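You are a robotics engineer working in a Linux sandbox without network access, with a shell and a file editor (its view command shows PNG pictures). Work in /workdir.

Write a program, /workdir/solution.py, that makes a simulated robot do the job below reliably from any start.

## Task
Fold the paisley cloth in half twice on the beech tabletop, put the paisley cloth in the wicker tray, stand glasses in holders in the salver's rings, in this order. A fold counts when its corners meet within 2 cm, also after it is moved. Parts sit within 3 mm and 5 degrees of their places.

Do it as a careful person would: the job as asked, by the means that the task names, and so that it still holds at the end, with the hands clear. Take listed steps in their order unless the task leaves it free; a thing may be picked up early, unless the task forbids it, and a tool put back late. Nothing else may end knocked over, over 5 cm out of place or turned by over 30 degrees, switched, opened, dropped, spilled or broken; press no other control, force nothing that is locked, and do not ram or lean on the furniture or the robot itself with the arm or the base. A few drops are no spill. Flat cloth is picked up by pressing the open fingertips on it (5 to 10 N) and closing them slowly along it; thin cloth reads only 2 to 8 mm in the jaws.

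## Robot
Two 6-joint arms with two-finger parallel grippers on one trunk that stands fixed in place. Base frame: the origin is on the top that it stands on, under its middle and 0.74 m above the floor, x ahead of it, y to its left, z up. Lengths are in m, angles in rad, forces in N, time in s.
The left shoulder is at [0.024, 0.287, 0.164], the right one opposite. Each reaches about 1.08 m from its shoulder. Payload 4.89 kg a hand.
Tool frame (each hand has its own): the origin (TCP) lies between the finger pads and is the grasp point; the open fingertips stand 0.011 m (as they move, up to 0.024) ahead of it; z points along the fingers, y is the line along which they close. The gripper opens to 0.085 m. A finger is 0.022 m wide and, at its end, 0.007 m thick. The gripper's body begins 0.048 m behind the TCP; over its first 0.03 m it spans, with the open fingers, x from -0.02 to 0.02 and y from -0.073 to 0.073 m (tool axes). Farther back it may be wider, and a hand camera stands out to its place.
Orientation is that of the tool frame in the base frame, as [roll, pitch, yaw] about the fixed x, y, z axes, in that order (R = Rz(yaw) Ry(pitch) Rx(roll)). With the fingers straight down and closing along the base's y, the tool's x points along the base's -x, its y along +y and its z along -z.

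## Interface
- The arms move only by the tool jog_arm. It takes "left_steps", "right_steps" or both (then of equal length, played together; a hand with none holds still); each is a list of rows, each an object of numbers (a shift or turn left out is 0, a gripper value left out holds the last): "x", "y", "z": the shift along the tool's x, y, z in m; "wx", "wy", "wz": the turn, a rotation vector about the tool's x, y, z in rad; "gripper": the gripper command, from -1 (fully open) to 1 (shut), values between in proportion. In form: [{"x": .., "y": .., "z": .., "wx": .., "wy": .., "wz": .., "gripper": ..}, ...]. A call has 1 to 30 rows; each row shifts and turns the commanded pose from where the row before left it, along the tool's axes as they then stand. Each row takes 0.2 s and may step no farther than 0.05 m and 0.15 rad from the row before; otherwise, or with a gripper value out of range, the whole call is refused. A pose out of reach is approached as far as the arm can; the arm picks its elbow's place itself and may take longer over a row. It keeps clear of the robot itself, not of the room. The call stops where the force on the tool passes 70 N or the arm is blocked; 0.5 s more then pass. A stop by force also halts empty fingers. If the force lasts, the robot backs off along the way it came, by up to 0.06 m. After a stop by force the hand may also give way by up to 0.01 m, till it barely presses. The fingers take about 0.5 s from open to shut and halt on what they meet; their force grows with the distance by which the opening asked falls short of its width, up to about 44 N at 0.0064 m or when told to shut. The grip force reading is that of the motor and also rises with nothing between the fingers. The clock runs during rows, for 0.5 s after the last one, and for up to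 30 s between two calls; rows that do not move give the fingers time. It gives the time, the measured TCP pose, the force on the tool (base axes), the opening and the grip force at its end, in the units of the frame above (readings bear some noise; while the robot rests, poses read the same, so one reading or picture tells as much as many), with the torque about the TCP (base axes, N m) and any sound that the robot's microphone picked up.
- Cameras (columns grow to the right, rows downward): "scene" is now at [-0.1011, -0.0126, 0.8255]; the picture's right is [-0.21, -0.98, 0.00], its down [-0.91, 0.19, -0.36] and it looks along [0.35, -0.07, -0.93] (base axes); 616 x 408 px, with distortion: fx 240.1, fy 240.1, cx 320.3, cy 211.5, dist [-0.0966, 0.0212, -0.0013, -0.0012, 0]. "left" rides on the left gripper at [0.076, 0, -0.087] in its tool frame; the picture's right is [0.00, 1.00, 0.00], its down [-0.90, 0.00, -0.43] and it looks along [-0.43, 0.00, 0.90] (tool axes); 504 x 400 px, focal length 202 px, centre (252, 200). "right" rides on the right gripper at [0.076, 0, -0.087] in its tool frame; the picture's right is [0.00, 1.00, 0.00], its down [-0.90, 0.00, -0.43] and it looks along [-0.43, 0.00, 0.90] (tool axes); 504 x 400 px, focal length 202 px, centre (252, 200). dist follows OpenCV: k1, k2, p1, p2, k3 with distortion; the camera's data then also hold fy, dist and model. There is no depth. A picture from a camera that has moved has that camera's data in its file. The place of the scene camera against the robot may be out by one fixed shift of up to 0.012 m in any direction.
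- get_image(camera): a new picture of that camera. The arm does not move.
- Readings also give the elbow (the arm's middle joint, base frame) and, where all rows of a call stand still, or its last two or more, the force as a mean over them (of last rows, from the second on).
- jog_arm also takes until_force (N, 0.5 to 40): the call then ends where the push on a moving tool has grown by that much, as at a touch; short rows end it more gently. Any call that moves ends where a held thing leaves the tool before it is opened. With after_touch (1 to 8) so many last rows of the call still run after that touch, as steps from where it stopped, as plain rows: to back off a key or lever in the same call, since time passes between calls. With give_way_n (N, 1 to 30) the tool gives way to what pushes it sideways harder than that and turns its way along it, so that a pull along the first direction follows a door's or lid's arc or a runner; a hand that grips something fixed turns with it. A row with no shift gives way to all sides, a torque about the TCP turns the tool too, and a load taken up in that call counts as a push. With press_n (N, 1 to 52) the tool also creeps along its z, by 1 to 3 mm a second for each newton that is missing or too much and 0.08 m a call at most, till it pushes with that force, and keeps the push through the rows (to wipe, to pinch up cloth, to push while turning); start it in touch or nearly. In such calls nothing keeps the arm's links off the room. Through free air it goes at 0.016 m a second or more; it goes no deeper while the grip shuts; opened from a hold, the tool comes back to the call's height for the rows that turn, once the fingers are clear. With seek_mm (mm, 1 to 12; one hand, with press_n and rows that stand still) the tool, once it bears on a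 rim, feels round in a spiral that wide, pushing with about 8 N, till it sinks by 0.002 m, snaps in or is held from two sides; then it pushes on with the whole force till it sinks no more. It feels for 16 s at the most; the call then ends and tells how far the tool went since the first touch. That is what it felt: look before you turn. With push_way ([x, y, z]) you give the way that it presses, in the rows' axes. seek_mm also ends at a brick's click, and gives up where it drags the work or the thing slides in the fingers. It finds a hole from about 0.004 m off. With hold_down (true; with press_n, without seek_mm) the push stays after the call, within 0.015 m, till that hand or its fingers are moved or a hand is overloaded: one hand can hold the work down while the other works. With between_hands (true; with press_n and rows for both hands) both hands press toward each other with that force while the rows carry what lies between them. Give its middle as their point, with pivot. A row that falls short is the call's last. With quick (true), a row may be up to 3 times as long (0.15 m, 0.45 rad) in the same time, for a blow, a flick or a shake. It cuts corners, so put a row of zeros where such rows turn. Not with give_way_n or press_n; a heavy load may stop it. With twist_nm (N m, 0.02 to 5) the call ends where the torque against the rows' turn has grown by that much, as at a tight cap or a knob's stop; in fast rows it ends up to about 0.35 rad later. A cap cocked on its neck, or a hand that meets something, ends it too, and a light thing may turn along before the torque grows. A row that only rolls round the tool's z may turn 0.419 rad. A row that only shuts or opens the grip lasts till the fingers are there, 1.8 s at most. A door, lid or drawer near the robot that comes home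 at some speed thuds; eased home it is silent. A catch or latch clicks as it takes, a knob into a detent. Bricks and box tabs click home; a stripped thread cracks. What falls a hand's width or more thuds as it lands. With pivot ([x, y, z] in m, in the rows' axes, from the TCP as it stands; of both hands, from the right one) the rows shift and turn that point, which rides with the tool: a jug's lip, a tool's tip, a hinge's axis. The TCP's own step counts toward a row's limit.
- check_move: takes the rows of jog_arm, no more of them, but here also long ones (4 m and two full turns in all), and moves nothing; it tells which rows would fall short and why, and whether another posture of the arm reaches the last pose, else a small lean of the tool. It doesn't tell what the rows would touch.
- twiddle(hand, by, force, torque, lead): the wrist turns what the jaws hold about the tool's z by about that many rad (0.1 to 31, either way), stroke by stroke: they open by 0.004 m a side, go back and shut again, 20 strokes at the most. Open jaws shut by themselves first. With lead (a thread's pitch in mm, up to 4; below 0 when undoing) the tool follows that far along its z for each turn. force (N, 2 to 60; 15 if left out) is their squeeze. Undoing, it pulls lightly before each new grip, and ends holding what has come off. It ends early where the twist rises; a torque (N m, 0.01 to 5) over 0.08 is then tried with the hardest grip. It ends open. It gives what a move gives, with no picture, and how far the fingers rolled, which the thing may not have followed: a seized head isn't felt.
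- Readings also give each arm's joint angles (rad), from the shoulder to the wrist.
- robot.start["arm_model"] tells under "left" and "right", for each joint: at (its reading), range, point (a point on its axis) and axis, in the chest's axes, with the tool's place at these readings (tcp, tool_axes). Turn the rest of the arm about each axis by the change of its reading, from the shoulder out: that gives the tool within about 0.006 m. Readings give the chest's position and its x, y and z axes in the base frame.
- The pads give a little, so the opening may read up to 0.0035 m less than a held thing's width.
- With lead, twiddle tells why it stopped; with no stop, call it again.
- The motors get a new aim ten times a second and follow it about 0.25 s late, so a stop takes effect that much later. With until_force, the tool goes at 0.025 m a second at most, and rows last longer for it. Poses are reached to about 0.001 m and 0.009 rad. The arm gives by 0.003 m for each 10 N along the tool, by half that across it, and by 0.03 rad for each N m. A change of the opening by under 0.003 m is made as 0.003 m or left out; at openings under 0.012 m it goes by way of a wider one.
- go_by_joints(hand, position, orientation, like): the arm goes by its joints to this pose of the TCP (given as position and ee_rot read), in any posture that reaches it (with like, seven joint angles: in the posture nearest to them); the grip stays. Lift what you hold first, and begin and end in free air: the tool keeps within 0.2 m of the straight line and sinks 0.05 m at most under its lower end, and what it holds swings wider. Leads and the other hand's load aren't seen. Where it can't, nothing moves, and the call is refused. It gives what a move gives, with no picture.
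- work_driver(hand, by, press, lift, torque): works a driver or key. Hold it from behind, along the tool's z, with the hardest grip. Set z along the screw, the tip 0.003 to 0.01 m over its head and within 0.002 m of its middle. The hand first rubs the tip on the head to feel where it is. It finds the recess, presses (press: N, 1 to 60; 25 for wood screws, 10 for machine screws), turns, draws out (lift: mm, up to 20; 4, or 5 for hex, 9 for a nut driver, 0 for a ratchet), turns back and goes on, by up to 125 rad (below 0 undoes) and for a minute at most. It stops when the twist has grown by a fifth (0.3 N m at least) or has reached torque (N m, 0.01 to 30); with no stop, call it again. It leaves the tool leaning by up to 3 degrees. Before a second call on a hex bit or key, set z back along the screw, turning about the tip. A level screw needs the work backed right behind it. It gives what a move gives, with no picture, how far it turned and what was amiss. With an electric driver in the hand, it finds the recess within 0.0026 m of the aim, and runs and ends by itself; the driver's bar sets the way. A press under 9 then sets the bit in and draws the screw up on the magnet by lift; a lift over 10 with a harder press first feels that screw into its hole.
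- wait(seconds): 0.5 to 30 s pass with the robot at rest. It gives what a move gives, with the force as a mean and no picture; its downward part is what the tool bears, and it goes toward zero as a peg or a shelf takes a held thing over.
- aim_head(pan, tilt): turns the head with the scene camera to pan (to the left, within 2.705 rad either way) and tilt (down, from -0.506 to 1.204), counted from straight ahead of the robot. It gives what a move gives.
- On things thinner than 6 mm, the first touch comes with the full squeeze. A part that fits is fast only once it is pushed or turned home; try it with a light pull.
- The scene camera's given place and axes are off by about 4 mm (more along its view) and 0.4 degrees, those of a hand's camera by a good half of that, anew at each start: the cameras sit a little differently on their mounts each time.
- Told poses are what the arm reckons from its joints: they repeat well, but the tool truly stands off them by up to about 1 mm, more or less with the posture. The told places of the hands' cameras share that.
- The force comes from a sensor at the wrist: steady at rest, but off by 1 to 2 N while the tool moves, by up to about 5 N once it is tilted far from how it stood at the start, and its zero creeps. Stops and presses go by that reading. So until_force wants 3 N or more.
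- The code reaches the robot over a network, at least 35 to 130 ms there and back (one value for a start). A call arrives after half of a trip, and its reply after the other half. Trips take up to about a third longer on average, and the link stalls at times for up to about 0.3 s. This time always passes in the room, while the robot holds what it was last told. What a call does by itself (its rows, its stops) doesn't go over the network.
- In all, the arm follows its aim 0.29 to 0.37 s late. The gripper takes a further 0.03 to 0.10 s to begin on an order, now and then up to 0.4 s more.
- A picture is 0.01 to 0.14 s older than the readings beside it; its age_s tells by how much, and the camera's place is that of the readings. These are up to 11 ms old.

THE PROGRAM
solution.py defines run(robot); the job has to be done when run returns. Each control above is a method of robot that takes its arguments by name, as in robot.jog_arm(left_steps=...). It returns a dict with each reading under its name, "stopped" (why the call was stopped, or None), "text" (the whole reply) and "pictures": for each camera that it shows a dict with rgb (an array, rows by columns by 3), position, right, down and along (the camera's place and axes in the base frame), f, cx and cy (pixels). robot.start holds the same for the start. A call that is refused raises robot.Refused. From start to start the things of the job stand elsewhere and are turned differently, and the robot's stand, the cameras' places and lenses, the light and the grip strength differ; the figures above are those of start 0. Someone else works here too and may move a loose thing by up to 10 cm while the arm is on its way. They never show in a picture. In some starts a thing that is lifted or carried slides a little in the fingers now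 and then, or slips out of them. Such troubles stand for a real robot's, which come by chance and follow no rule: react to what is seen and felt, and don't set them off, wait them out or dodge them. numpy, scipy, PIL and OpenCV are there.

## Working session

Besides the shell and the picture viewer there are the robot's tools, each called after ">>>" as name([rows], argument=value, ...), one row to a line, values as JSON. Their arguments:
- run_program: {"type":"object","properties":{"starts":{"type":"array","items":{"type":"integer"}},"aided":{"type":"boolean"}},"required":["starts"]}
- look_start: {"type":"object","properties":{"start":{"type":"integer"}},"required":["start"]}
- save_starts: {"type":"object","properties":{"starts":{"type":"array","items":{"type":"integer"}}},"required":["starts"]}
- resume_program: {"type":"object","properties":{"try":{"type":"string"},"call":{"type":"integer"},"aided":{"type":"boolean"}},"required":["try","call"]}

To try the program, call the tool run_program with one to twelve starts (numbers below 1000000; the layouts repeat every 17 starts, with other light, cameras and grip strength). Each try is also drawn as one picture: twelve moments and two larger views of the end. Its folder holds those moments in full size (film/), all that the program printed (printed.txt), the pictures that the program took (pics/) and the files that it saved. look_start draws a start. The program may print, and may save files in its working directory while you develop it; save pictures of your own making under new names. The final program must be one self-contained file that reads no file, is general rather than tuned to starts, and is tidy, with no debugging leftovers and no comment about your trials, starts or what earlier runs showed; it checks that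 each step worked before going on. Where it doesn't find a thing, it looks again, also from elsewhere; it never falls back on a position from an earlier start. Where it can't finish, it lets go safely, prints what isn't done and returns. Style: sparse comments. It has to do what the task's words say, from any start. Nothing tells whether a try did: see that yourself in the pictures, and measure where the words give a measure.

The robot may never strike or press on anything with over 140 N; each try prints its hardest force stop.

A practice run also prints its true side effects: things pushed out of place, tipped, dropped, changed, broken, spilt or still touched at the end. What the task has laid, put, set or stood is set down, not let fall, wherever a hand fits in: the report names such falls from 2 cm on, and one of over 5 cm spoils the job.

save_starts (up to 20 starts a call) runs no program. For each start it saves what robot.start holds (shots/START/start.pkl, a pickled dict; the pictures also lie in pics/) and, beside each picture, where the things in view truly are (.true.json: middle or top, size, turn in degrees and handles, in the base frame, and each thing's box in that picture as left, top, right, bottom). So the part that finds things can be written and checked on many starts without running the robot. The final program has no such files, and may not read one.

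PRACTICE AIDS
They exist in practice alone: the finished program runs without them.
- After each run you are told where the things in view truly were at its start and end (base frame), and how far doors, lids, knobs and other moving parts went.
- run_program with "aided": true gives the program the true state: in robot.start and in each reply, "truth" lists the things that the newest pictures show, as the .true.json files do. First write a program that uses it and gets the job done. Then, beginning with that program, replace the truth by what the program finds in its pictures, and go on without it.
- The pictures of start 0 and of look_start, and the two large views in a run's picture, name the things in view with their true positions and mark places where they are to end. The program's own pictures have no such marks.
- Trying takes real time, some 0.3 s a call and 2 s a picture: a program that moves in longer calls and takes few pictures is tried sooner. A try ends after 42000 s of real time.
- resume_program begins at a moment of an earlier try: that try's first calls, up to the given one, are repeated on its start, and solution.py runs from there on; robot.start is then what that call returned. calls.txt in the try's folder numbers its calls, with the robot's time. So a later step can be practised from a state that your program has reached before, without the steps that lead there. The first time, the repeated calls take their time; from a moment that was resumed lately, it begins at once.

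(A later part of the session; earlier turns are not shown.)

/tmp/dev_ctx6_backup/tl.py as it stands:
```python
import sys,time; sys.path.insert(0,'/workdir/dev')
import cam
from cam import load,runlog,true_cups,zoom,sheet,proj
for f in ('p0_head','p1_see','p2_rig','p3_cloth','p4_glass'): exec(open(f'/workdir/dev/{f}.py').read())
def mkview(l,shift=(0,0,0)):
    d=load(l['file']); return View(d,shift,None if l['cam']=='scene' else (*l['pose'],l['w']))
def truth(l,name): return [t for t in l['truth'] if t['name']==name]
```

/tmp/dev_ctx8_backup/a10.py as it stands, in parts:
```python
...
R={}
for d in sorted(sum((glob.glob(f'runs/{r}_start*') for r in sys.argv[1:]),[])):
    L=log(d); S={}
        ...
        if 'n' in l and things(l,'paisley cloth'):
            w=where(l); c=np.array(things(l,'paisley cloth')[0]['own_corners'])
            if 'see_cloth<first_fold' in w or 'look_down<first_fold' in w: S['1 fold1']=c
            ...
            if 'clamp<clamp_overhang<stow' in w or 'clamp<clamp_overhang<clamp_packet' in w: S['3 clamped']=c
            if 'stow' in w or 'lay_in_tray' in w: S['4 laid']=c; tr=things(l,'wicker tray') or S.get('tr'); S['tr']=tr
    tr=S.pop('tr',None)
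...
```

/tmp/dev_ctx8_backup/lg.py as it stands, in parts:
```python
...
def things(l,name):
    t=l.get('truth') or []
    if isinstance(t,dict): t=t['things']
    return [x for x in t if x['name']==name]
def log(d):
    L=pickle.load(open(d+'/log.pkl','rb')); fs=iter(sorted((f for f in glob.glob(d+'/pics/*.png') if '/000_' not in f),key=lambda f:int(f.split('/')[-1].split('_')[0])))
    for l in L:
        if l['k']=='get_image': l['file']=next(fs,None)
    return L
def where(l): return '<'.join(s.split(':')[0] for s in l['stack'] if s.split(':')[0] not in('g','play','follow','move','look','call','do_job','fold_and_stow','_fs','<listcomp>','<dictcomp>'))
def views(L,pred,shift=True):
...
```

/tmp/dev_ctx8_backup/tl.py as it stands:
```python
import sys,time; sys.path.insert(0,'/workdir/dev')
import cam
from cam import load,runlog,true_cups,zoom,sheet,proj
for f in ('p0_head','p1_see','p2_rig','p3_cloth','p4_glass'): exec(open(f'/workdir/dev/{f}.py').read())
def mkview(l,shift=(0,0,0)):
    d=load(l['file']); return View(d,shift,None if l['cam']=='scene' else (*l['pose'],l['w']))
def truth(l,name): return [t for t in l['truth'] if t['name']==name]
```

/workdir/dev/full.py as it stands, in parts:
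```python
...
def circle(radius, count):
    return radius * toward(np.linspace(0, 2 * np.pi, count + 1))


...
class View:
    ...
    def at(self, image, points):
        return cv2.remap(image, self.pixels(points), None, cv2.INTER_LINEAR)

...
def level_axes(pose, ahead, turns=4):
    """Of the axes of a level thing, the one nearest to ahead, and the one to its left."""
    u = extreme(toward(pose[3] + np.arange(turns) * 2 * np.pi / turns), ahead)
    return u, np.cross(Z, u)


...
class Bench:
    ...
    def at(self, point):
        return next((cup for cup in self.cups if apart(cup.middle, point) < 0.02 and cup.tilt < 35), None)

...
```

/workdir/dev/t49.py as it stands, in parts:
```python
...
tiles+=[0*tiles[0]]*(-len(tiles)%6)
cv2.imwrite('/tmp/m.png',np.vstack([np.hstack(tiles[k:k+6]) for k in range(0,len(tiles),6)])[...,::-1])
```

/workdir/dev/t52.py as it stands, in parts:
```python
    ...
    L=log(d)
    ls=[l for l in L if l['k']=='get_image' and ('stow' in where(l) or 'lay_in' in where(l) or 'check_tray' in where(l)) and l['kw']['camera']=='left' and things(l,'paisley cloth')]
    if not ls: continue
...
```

>>> run_program(starts=[206,207,208,210,211,212,213,215,216,218,219,220], aided=true)

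```text
start 206: the program ran to its end; ended at 588 s after 391 calls; force stops 0; side effects: none; picture: runs/024_start206/film.png
truly, at the start (base frame, m): paisley cloth middle [0.317, 0.037, 0.001], its own corners [[0.354, -0.219, 0.001], [0.565, -0.005, 0.001], [0.282, 0.282, 0.001], [0.07, 0.067, 0.001]], 100% lying open; beech tabletop top [0.141, 0.071, 0.0], turned -45.0 degrees; bread tray top [0.607, 0.226, 0.005], turned 53.0 degrees; tea salver middle [0.212, -0.3, 0.006], turned 44.0 degrees; silver glass holder middle [0.062, -0.239, 0.029], turned 45.0 degrees; ruby glass middle [-0.003, -0.173, 0.047], turned 45.0 degrees; silver glass holder middle [0.115, -0.186, 0.029], turned 45.0 degrees; ruby glass middle [0.05, -0.12, 0.047], turned 45.0 degrees; silver glass holder middle [0.168, -0.133, 0.029], turned 45.0 degrees; ruby glass middle [0.103, -0.067, 0.047], turned 45.0 degrees; wicker tray middle [0.607, 0.226, 0.018], turned 53.0 degrees
truly, at the end (base frame, m): paisley cloth middle [0.612, 0.227, 0.01], its own corners [[0.632, 0.106, 0.009], [0.628, 0.11, 0.011], [0.633, 0.112, 0.006], [0.63, 0.115, 0.008]], 27% lying open; beech tabletop top [0.141, 0.071, 0.0], turned -45.0 degrees; bread tray top [0.607, 0.226, 0.005], turned 53.0 degrees; tea salver middle [0.211, -0.3, 0.006], turned 44.0 degrees; silver glass holder middle [0.273, -0.256, 0.025], turned 45.0 degrees; ruby glass middle [0.265, -0.247, 0.051], turned 45.0 degrees; silver glass holder middle [0.22, -0.309, 0.025], turned 45.0 degrees; ruby glass middle [0.211, -0.301, 0.051], turned 47.0 degrees; silver glass holder middle [0.169, -0.357, 0.025], turned 70.0 degrees; ruby glass middle [0.157, -0.352, 0.051], turned 44.0 degrees
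calls 391 checks 159 t 587.9

start 207: the program ran to its end; ended at 629 s after 344 calls; force stops 0; side effects: none; picture: runs/024_start207/film.png
truly, at the start (base frame, m): paisley cloth middle [0.398, 0.133, 0.001], its own corners [[0.413, -0.125, 0.001], [0.642, 0.071, 0.001], [0.383, 0.38, 0.001], [0.154, 0.183, 0.001]], 100% lying open; beech tabletop top [0.212, 0.141, 0.0], turned -45.0 degrees; bread tray top [0.66, 0.312, 0.005], turned 33.0 degrees; tea salver middle [0.282, -0.232, 0.006], turned 46.0 degrees; silver glass holder middle [0.138, -0.156, 0.029], turned 42.0 degrees; ruby glass middle [0.076, -0.087, 0.047], turned 42.0 degrees; silver glass holder middle [0.194, -0.106, 0.029], turned 42.0 degrees; ruby glass middle [0.132, -0.037, 0.047], turned 42.0 degrees; silver glass holder middle [0.25, -0.056, 0.029], turned 42.0 degrees; ruby glass middle [0.188, 0.013, 0.047], turned 42.0 degrees; wicker tray middle [0.66, 0.312, 0.018], turned 33.0 degrees
truly, at the end (base frame, m): paisley cloth middle [0.666, 0.306, 0.01], its own corners [[0.638, 0.185, 0.007], [0.637, 0.191, 0.01], [0.648, 0.19, 0.006], [0.642, 0.194, 0.007]], 28% lying open; beech tabletop top [0.212, 0.141, 0.0], turned -45.0 degrees; bread tray top [0.66, 0.312, 0.005], turned 33.0 degrees; tea salver middle [0.281, -0.232, 0.006], turned 46.0 degrees; silver glass holder middle [0.344, -0.186, 0.025], turned 48.0 degrees; ruby glass middle [0.335, -0.178, 0.051], turned 42.0 degrees; silver glass holder middle [0.29, -0.24, 0.025], turned 47.0 degrees; ruby glass middle [0.282, -0.231, 0.051], turned 37.0 degrees; silver glass holder middle [0.239, -0.295, 0.025], turned 48.0 degrees; ruby glass middle [0.23, -0.287, 0.051], turned 41.0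 degrees
Trying again: the holder is no longer where it was.
calls 344 checks 90 t 628.9

start 208: the program ran to its end; ended at 631 s after 413 calls; force stops 0; side effects: none; picture: runs/024_start208/film.png
truly, at the start (base frame, m): paisley cloth middle [0.328, 0.078, 0.001], its own corners [[0.35, -0.18, 0.001], [0.574, 0.022, 0.001], [0.308, 0.324, 0.001], [0.084, 0.122, 0.001]], 100% lying open; beech tabletop top [0.141, 0.071, 0.0], turned -45.0 degrees; bread tray top [0.594, 0.212, 0.005], turned 43.0 degrees; tea salver middle [0.217, -0.307, 0.006], turned 43.0 degrees; silver glass holder middle [0.062, -0.239, 0.029], turned 45.0 degrees; ruby glass middle [-0.003, -0.173, 0.047], turned 45.0 degrees; silver glass holder middle [0.115, -0.186, 0.029], turned 45.0 degrees; ruby glass middle [0.05, -0.12, 0.047], turned 45.0 degrees; silver glass holder middle [0.168, -0.133, 0.029], turned 45.0 degrees; ruby glass middle [0.103, -0.067, 0.047], turned 45.0 degrees; wicker tray middle [0.594, 0.212, 0.018], turned 43.0 degrees
truly, at the end (base frame, m): paisley cloth middle [0.591, 0.216, 0.01], its own corners [[0.596, 0.097, 0.015], [0.596, 0.104, 0.018], [0.602, 0.097, 0.006], [0.596, 0.096, 0.011]], 27% lying open; beech tabletop top [0.141, 0.071, 0.0], turned -45.0 degrees; bread tray top [0.594, 0.212, 0.005], turned 43.0 degrees; tea salver middle [0.217, -0.306, 0.006], turned 43.0 degrees; silver glass holder middle [0.28, -0.263, 0.025], turned 45.0 degrees; ruby glass middle [0.271, -0.254, 0.051], turned 45.0 degrees; silver glass holder middle [0.226, -0.314, 0.025], turned 48.0 degrees; ruby glass middle [0.217, -0.305, 0.051], turned 43.0 degrees; silver glass holder middle [0.175, -0.361, 0.025], turned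 71.0 degrees; ruby glass middle [0.163, -0.357, 0.051], turned 44.0 degrees
calls 413 checks 166 t 631.3

start 210: the program ran to its end; ended at 617 s after 386 calls; force stops 0; side effects: none; picture: runs/024_start210/film.png
truly, at the start (base frame, m): paisley cloth middle [0.325, 0.076, 0.001], its own corners [[0.377, -0.178, 0.001], [0.575, 0.05, 0.001], [0.274, 0.318, 0.001], [0.077, 0.09, 0.001]], 100% lying open; beech tabletop top [0.141, 0.071, 0.0], turned -45.0 degrees; bread tray top [0.599, 0.249, 0.005], turned 44.0 degrees; tea salver middle [0.243, -0.269, 0.006], turned 49.0 degrees; silver glass holder middle [0.062, -0.239, 0.029], turned 45.0 degrees; ruby glass middle [-0.003, -0.173, 0.047], turned 45.0 degrees; silver glass holder middle [0.115, -0.186, 0.029], turned 45.0 degrees; ruby glass middle [0.05, -0.12, 0.047], turned 45.0 degrees; silver glass holder middle [0.168, -0.133, 0.029], turned 45.0 degrees; ruby glass middle [0.103, -0.067, 0.047], turned 45.0 degrees; wicker tray middle [0.599, 0.249, 0.018], turned 44.0 degrees
truly, at the end (base frame, m): paisley cloth middle [0.603, 0.245, 0.013], its own corners [[0.608, 0.126, 0.013], [0.604, 0.128, 0.024], [0.644, 0.148, 0.006], [0.601, 0.138, 0.012]], 26% lying open; beech tabletop top [0.141, 0.071, 0.0], turned -45.0 degrees; bread tray top [0.599, 0.249, 0.005], turned 44.0 degrees; tea salver middle [0.243, -0.269, 0.006], turned 49.0 degrees; silver glass holder middle [0.301, -0.22, 0.025], turned 51.0 degrees; ruby glass middle [0.291, -0.212, 0.051], turned 45.0 degrees; silver glass holder middle [0.253, -0.276, 0.025], turned 50.0 degrees; ruby glass middle [0.243, -0.267, 0.051], turned 45.0 degrees; silver glass holder middle [0.205, -0.329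, 0.025], turned 67.0 degrees; ruby glass middle [0.194, -0.324, 0.051], turned 45.0 degrees
Trying again: the holder is no longer where it was.
calls 386 checks 140 t 616.7

start 211: the program ran to its end; ended at 576 s after 314 calls; force stops 0; side effects: none; picture: runs/024_start211/film.png
truly, at the start (base frame, m): paisley cloth middle [0.331, 0.088, 0.001], its own corners [[0.379, -0.167, 0.001], [0.581, 0.058, 0.001], [0.285, 0.331, 0.001], [0.083, 0.107, 0.001]], 100% lying open; beech tabletop top [0.141, 0.071, 0.0], turned -45.0 degrees; bread tray top [0.584, 0.254, 0.005], turned 35.0 degrees; tea salver middle [0.205, -0.276, 0.006], turned 45.0 degrees; silver glass holder middle [0.062, -0.239, 0.029], turned 45.0 degrees; ruby glass middle [-0.003, -0.173, 0.047], turned 45.0 degrees; silver glass holder middle [0.115, -0.186, 0.029], turned 45.0 degrees; ruby glass middle [0.05, -0.12, 0.047], turned 45.0 degrees; silver glass holder middle [0.168, -0.133, 0.029], turned 45.0 degrees; ruby glass middle [0.103, -0.067, 0.047], turned 45.0 degrees; wicker tray middle [0.584, 0.254, 0.018], turned 35.0 degrees
truly, at the end (base frame, m): paisley cloth middle [0.591, 0.253, 0.01], its own corners [[0.575, 0.132, 0.008], [0.572, 0.138, 0.01], [0.579, 0.135, 0.006], [0.566, 0.138, 0.007]], 27% lying open; beech tabletop top [0.141, 0.071, 0.0], turned -45.0 degrees; bread tray top [0.584, 0.254, 0.005], turned 35.0 degrees; tea salver middle [0.205, -0.275, 0.006], turned 45.0 degrees; silver glass holder middle [0.267, -0.229, 0.025], turned 45.0 degrees; ruby glass middle [0.257, -0.22, 0.051], turned 45.0 degrees; silver glass holder middle [0.213, -0.283, 0.025], turned 46.0 degrees; ruby glass middle [0.204, -0.273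, 0.051], turned 45.0 degrees; silver glass holder middle [0.165, -0.329, 0.025], turned 80.0 degrees; ruby glass middle [0.152, -0.326, 0.051], turned 44.0 degrees
calls 314 checks 87 t 576.3

start 212: the program ran to its end; ended at 651 s after 402 calls; force stops 0; side effects: none; picture: runs/024_start212/film.png
truly, at the start (base frame, m): paisley cloth middle [0.347, 0.067, 0.001], its own corners [[0.368, -0.191, 0.001], [0.593, 0.01, 0.001], [0.328, 0.314, 0.001], [0.103, 0.113, 0.001]], 100% lying open; beech tabletop top [0.141, 0.071, 0.0], turned -45.0 degrees; bread tray top [0.58, 0.274, 0.005], turned 48.0 degrees; tea salver middle [0.236, -0.276, 0.006], turned 44.0 degrees; silver glass holder middle [0.062, -0.239, 0.029], turned 45.0 degrees; ruby glass middle [-0.003, -0.173, 0.047], turned 45.0 degrees; silver glass holder middle [0.115, -0.186, 0.029], turned 45.0 degrees; ruby glass middle [0.05, -0.12, 0.047], turned 45.0 degrees; silver glass holder middle [0.2, -0.086, 0.025], turned -161.0 degrees; ruby glass middle [0.16, 0.025, 0.021], turned -45.0 degrees; wicker tray middle [0.58, 0.274, 0.018], turned 48.0 degrees
truly, at the end (base frame, m): paisley cloth middle [0.591, 0.274, 0.01], its own corners [[0.592, 0.153, 0.008], [0.589, 0.159, 0.01], [0.602, 0.153, 0.006], [0.602, 0.159, 0.008]], 27% lying open; beech tabletop top [0.141, 0.071, 0.0], turned -45.0 degrees; bread tray top [0.58, 0.274, 0.005], turned 48.0 degrees; tea salver middle [0.236, -0.276, 0.006], turned 44.0 degrees; silver glass holder middle [0.299, -0.234, 0.025], turned 43.0 degrees; ruby glass middle [0.291, -0.225, 0.051], turned 41.0 degrees; silver glass holder middle [0.244, -0.284, 0.025], turned 46.0 degrees; ruby glass middle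 [0.235, -0.276, 0.051], turned 44.0 degrees; silver glass holder middle [0.181, -0.342, 0.025], turned -2.0 degrees; ruby glass middle [0.182, -0.33, 0.051], turned 65.0 degrees
calls 402 checks 147 t 651.1

start 213: the program ran to its end; ended at 592 s after 373 calls; force stops 0; side effects: none; picture: runs/024_start213/film.png
truly, at the start (base frame, m): paisley cloth middle [0.314, 0.062, 0.001], its own corners [[0.333, -0.196, 0.006], [0.559, 0.003, 0.001], [0.297, 0.309, 0.001], [0.07, 0.109, 0.001]], 100% lying open; beech tabletop top [0.141, 0.071, 0.0], turned -45.0 degrees; bread tray top [0.599, 0.223, 0.005], turned 40.0 degrees; tea salver middle [0.239, -0.259, 0.006], turned 44.0 degrees; silver glass holder middle [0.061, -0.236, 0.029], turned 44.0 degrees; ruby glass middle [-0.004, -0.17, 0.047], turned 44.0 degrees; silver glass holder middle [0.114, -0.184, 0.029], turned 44.0 degrees; ruby glass middle [0.05, -0.118, 0.047], turned 44.0 degrees; silver glass holder middle [0.168, -0.132, 0.029], turned 44.0 degrees; ruby glass middle [0.104, -0.065, 0.047], turned 44.0 degrees; wicker tray middle [0.599, 0.223, 0.018], turned 40.0 degrees
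truly, at the end (base frame, m): paisley cloth middle [0.601, 0.219, 0.01], its own corners [[0.596, 0.093, 0.007], [0.594, 0.101, 0.01], [0.6, 0.104, 0.006], [0.596, 0.104, 0.007]], 27% lying open; beech tabletop top [0.141, 0.071, 0.0], turned -45.0 degrees; bread tray top [0.599, 0.223, 0.005], turned 40.0 degrees; tea salver middle [0.239, -0.258, 0.006], turned 44.0 degrees; silver glass holder middle [0.301, -0.215, 0.025], turned 45.0 degrees; ruby glass middle [0.292, -0.206, 0.051], turned 44.0 degrees; silver glass holder middle [0.247, -0.267, 0.025], turned 40.0 degrees; ruby glass middle [0.24, -0.257, 0.051], turned 45.0 degrees; silver glass holder middle [0.196, -0.314, 0.025], turned 70.0 degrees; ruby glass middle [0.185, -0.309, 0.051], turned 44.0 degrees
calls 373 checks 128 t 591.7

start 215: the program ran to its end; ended at 670 s after 423 calls; force stops 0; side effects: none; picture: runs/024_start215/film.png
truly, at the start (base frame, m): paisley cloth middle [0.338, 0.081, 0.001], its own corners [[0.359, -0.177, 0.001], [0.583, 0.025, 0.001], [0.317, 0.328, 0.001], [0.093, 0.126, 0.001]], 100% lying open; beech tabletop top [0.141, 0.071, 0.0], turned -45.0 degrees; bread tray top [0.59, 0.252, 0.005], turned 52.0 degrees; tea salver middle [0.224, -0.288, 0.006], turned 48.0 degrees; silver glass holder middle [0.062, -0.239, 0.029], turned 45.0 degrees; ruby glass middle [-0.003, -0.173, 0.047], turned 45.0 degrees; silver glass holder middle [0.115, -0.186, 0.029], turned 45.0 degrees; ruby glass middle [0.05, -0.12, 0.047], turned 45.0 degrees; silver glass holder middle [0.227, -0.102, 0.023], turned 98.0 degrees; ruby glass middle [0.179, 0.006, 0.022], turned -58.0 degrees; wicker tray middle [0.59, 0.252, 0.018], turned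 52.0 degrees
truly, at the end (base frame, m): paisley cloth middle [0.598, 0.249, 0.012], its own corners [[0.612, 0.128, 0.006], [0.614, 0.133, 0.009], [0.642, 0.156, 0.006], [0.613, 0.14, 0.006]], 26% lying open; beech tabletop top [0.141, 0.071, 0.0], turned -45.0 degrees; bread tray top [0.59, 0.252, 0.005], turned 52.0 degrees; tea salver middle [0.224, -0.288, 0.006], turned 48.0 degrees; silver glass holder middle [0.285, -0.24, 0.025], turned 51.0 degrees; ruby glass middle [0.276, -0.232, 0.051], turned 44.0 degrees; silver glass holder middle [0.234, -0.297, 0.025], turned 44.0 degrees; ruby glass middle [0.226, -0.288, 0.051], turned 41.0 degrees; silver glass holder middle [0.186, -0.349, 0.025], turned 70.0 degrees; ruby glass middle [0.174, -0.345, 0.051], turned -44.0 degrees
Trying again: the holder is no longer where it was.
calls 423 checks 158 t 669.6

start 216: the program ran to its end; ended at 780 s after 378 calls; force stops 0; side effects: none; picture: runs/024_start216/film.png
truly, at the start (base frame, m): paisley cloth middle [0.422, 0.132, 0.001], its own corners [[0.466, -0.123, 0.001], [0.672, 0.097, 0.001], [0.381, 0.376, 0.001], [0.175, 0.156, 0.001]], 100% lying open; beech tabletop top [0.212, 0.141, 0.0], turned -45.0 degrees; bread tray top [0.679, 0.31, 0.005], turned 46.0 degrees; tea salver middle [0.302, -0.196, 0.006], turned 40.0 degrees; silver glass holder middle [0.133, -0.168, 0.029], turned 45.0 degrees; ruby glass middle [0.067, -0.103, 0.047], turned 45.0 degrees; silver glass holder middle [0.186, -0.115, 0.029], turned 45.0 degrees; ruby glass middle [0.12, -0.049, 0.047], turned 45.0 degrees; silver glass holder middle [0.239, -0.062, 0.029], turned 45.0 degrees; ruby glass middle [0.233, 0.091, 0.022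], turned -54.0 degrees; wicker tray middle [0.679, 0.31, 0.018], turned 46.0 degrees
truly, at the end (base frame, m): paisley cloth middle [0.684, 0.314, 0.01], its own corners [[0.679, 0.19, 0.008], [0.676, 0.197, 0.011], [0.689, 0.197, 0.006], [0.686, 0.198, 0.007]], 27% lying open; beech tabletop top [0.212, 0.141, 0.0], turned -45.0 degrees; bread tray top [0.679, 0.31, 0.005], turned 46.0 degrees; tea salver middle [0.302, -0.196, 0.006], turned 40.0 degrees; silver glass holder middle [0.368, -0.155, 0.025], turned 45.0 degrees; ruby glass middle [0.359, -0.146, 0.051], turned 45.0 degrees; silver glass holder middle [0.311, -0.204, 0.025], turned 41.0 degrees; ruby glass middle [0.303, -0.195, 0.051], turned 45.0 degrees; silver glass holder middle [0.253, -0.253, 0.025], turned 40.0 degrees; ruby glass middle [0.245, -0.243, 0.051], turned 34.0 degrees
Trying again: the holder is no longer where it was.
calls 378 checks 100 t 780.3

start 218: the program ran to its end; ended at 558 s after 301 calls; force stops 0; side effects: none; picture: runs/024_start218/film.png
truly, at the start (base frame, m): paisley cloth middle [0.411, 0.138, 0.001], its own corners [[0.419, -0.121, 0.001], [0.653, 0.07, 0.001], [0.403, 0.385, 0.001], [0.169, 0.195, 0.001]], 100% lying open; beech tabletop top [0.212, 0.142, 0.0], turned -45.0 degrees; bread tray top [0.696, 0.291, 0.005], turned 44.0 degrees; tea salver middle [0.292, -0.205, 0.006], turned 42.0 degrees; silver glass holder middle [0.133, -0.168, 0.029], turned 45.0 degrees; ruby glass middle [0.067, -0.103, 0.047], turned 45.0 degrees; silver glass holder middle [0.186, -0.115, 0.029], turned 45.0 degrees; ruby glass middle [0.12, -0.049, 0.047], turned 45.0 degrees; silver glass holder middle [0.239, -0.062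, 0.029], turned 45.0 degrees; ruby glass middle [0.173, 0.004, 0.047], turned 45.0 degrees; wicker tray middle [0.696, 0.291, 0.018], turned 44.0 degrees
truly, at the end (base frame, m): paisley cloth middle [0.706, 0.283, 0.013], its own corners [[0.707, 0.162, 0.009], [0.706, 0.167, 0.014], [0.736, 0.194, 0.017], [0.707, 0.175, 0.011]], 26% lying open; beech tabletop top [0.212, 0.142, 0.0], turned -45.0 degrees; bread tray top [0.696, 0.291, 0.005], turned 44.0 degrees; tea salver middle [0.292, -0.205, 0.006], turned 42.0 degrees; silver glass holder middle [0.356, -0.165, 0.025], turned 45.0 degrees; ruby glass middle [0.348, -0.157, 0.051], turned 45.0 degrees; silver glass holder middle [0.3, -0.216, 0.025], turned 40.0 degrees; ruby glass middle [0.292, -0.206, 0.051], turned 44.0 degrees; silver glass holder middle [0.243, -0.266, 0.025], turned 40.0 degrees; ruby glass middle [0.235, -0.257, 0.051], turned 45.0 degrees
calls 301 checks 77 t 558.0

start 219: the program ran to its end; ended at 596 s after 320 calls; force stops 0; side effects: none; picture: runs/024_start219/film.png
truly, at the start (base frame, m): paisley cloth middle [0.405, 0.097, 0.001], its own corners [[0.428, -0.161, 0.001], [0.651, 0.042, 0.001], [0.384, 0.343, 0.001], [0.161, 0.141, 0.001]], 100% lying open; beech tabletop top [0.212, 0.141, 0.0], turned -45.0 degrees; bread tray top [0.676, 0.307, 0.005], turned 46.0 degrees; tea salver middle [0.288, -0.235, 0.006], turned 42.0 degrees; silver glass holder middle [0.133, -0.168, 0.029], turned 45.0 degrees; ruby glass middle [0.067, -0.103, 0.047], turned 45.0 degrees; silver glass holder middle [0.186, -0.115, 0.029], turned 45.0 degrees; ruby glass middle [0.12, -0.049, 0.047], turned 45.0 degrees; silver glass holder middle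 [0.239, -0.062, 0.029], turned 45.0 degrees; ruby glass middle [0.173, 0.004, 0.047], turned 45.0 degrees; wicker tray middle [0.676, 0.307, 0.018], turned 46.0 degrees
truly, at the end (base frame, m): paisley cloth middle [0.684, 0.305, 0.01], its own corners [[0.684, 0.184, 0.009], [0.681, 0.189, 0.014], [0.693, 0.185, 0.006], [0.686, 0.192, 0.008]], 27% lying open; beech tabletop top [0.212, 0.141, 0.0], turned -45.0 degrees; bread tray top [0.676, 0.307, 0.005], turned 46.0 degrees; tea salver middle [0.287, -0.235, 0.006], turned 42.0 degrees; silver glass holder middle [0.352, -0.195, 0.025], turned 45.0 degrees; ruby glass middle [0.343, -0.187, 0.051], turned 45.0 degrees; silver glass holder middle [0.296, -0.246, 0.025], turned 41.0 degrees; ruby glass middle [0.287, -0.237, 0.051], turned 45.0 degrees; silver glass holder middle [0.24, -0.296, 0.025], turned 44.0 degrees; ruby glass middle [0.231, -0.287, 0.051], turned 45.0 degrees
calls 320 checks 84 t 596.3

start 220: the program ran to its end; ended at 611 s after 367 calls; force stops 0; side effects: none; picture: runs/024_start220/film.png
truly, at the start (base frame, m): paisley cloth middle [0.354, 0.056, 0.001], its own corners [[0.377, -0.202, 0.001], [0.6, 0.001, 0.001], [0.333, 0.302, 0.001], [0.11, 0.099, 0.001]], 100% lying open; beech tabletop top [0.141, 0.071, 0.0], turned -45.0 degrees; bread tray top [0.604, 0.22, 0.005], turned 54.0 degrees; tea salver middle [0.215, -0.275, 0.006], turned 44.0 degrees; silver glass holder middle [0.062, -0.239, 0.029], turned 45.0 degrees; ruby glass middle [-0.003, -0.173, 0.047], turned 45.0 degrees; silver glass holder middle [0.115, -0.186, 0.029], turned 45.0 degrees; ruby glass middle [0.05, -0.12, 0.047], turned 45.0 degrees; silver glass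 holder middle [0.168, -0.133, 0.029], turned 45.0 degrees; ruby glass middle [0.103, -0.067, 0.047], turned 45.0 degrees; wicker tray middle [0.604, 0.22, 0.018], turned 54.0 degrees
truly, at the end (base frame, m): paisley cloth middle [0.608, 0.219, 0.01], its own corners [[0.629, 0.095, 0.008], [0.629, 0.101, 0.012], [0.633, 0.107, 0.006], [0.63, 0.106, 0.007]], 27% lying open; beech tabletop top [0.141, 0.071, 0.0], turned -45.0 degrees; bread tray top [0.604, 0.22, 0.005], turned 54.0 degrees; tea salver middle [0.215, -0.275, 0.006], turned 44.0 degrees; silver glass holder middle [0.278, -0.232, 0.025], turned 45.0 degrees; ruby glass middle [0.269, -0.224, 0.051], turned 45.0 degrees; silver glass holder middle [0.224, -0.284, 0.025], turned 45.0 degrees; ruby glass middle [0.215, -0.276, 0.051], turned 45.0 degrees; silver glass holder middle [0.174, -0.33, 0.025], turned 80.0 degrees; ruby glass middle [0.163, -0.328, 0.051], turned 45.0 degrees
calls 367 checks 136 t 611.2
```

```bash
cd /workdir/dev
sed -i "s/if 'stow' in w or 'lay_in_tray' in w:/if 'stow' in w or 'lay_in_tray' in w or 'check_tray' in w:/" a10.py; python3 a10.py 024 | cut -c1-200; cat > t53.py <<'E'
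from lg import *
from tl import *
import cv2
tiles=[]
for d in sorted(sum((glob.glob(f'runs/{r}') for r in sys.argv[1:]),[])):
    L=log(d)
    ls=[l for l in L if l['k']=='get_image' and 'check_tray' in where(l)]
    if not ls: continue
    tray=[l for l in L if l.get('name')=='lay_in_tray'][0]['out']; a,b=level_axes(tray,U)
    view=views(L,lambda l:l is ls[-1])[0]
    p,q=np.meshgrid(np.arange(145,-145,-.8)*.001,np.arange(125,-125,-.8)*.001)
    im=np.uint8(np.clip(view.at(view.rgb,tray[:3]+p[...,None]*b+q[...,None]*a+0.009*Z),0,255)).copy()
    for t in things(ls[-1],'paisley cloth'):
        for c in np.array(t['own_corners']): cv2.circle(im,(int((145-1000*(c-tray[:3])@b)/.8),int((125-1000*(c-tray[:3])@a)/.8)),2,(0,255,0),-1)
    cv2.putText(im,d[5:],(3,15),0,.5,(255,255,0)); tiles.append(im)
tiles+=[0*tiles[0]]*(-len(tiles)%4)
cv2.imwrite('/tmp/m.png',np.vstack([np.hstack(tiles[k:k+4]) for k in range(0,len(tiles),4)])[...,::-1])
E
python3 t53.py '024*'
```

```text
1 fold1 12
    c0-c1 mean [2.  2.1 8.2] sd [2.6 1.  2.9] -1,2 3,1 7,3 2,2 -1,1 -1,4 1,1 4,4 2,2 4,2 -1,2 5,1
    c3-c2 mean [-5.8 -5.3 12.1] sd [3.2 1.6 1.6] -8,-5 -3,-6 -1,-6 -6,-6 -1,-9 -11,-4 -4,-6 -8,-3 -6,-5 -10,-3 -8,-7 -4,-4
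2 fold2 12
    c0-c1 mean [ 3.2  1.8 -3.4] sd [1.8 0.8 1.2] 1,3 2,2 7,1 3,1 1,2 2,2 3,3 4,1 4,2 4,2 2,2 6,0
    c3-c2 mean [-2.4 -5.2  2.1] sd [3.3 1.2 0.3] -5,-5 -1,-5 4,-6 -4,-6 3,-7 -6,-5 0,-6 -6,-4 -3,-4 -6,-3 -4,-7 -1,-4
    c1-c2 mean [-1.4  4.2  5.9] sd [2.  2.9 2.4] -3,4 2,6 -3,1 -1,7 -3,4 -4,-1 1,6 -3,4 2,2 -1,7 -3,1 -1,9
    worst pair [13, 14, 13, 15, 14, 8, 15, 12, 12, 14, 11, 14]
3 clamped 12
    c0-c1 mean [-2.8 -3.6 -5.6] sd [1.9 0.9 2. ] -1,-4 -1,-4 -6,-2 -1,-4 0,-4 -2,-4 -3,-4 -4,-3 -4,-4 -2,-5 -3,-3 -6,-2
    c3-c2 mean [0.5 5.4 3.4] sd [3.6 1.3 2.5] 3,6 -1,5 -5,5 4,5 -6,6 5,6 -3,6 4,4 0,4 4,5 2,9 -1,4
    c1-c2 mean [-1.2 -1.2 12.2] sd [2.6 2.8 3.7] -1,-2 -5,-4 4,-1 0,-4 -1,-2 0,4 -4,-4 0,-1 -6,1 -2,-2 1,4 -1,-4
    worst pair [13, 13, 14, 15, 14, 16, 15, 15, 12, 15, 19, 17]
4 laid 12
    c0-c1 mean [-2.7 -5.3 -3.8] sd [1.8 1.5 2.4] -1,-6 -2,-6 -5,-5 1,-4 -1,-7 -2,-6 -4,-7 -5,-2 -3,-7 -3,-4 -2,-6 -5,-4
    c3-c2 mean [-10.1   7.3   1.3] sd [14.2  5.8  2.8] 1,4 -3,7 -5,3 -38,23 -9,10 4,4 -3,3 -30,13 -1,3 -34,6 0,10 -3,2
    c1-c2 mean [-14.    6.9   5.8] sd [14.9  4.4  4.9] -5,3 -9,7 0,9 -43,13 -4,6 -4,14 -7,2 -35,8 -9,9 -40,1 -5,11 -7,0
    worst pair [9, 12, 15, 48, 13, 15, 12, 41, 14, 44, 15, 13]
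['024_start206', '024_start207', '024_start208', '024_start210', '024_start211', '024_start212', '024_start213', '024_start215', '024_start216', '024_start218', '024_start219', '024_start220']
```

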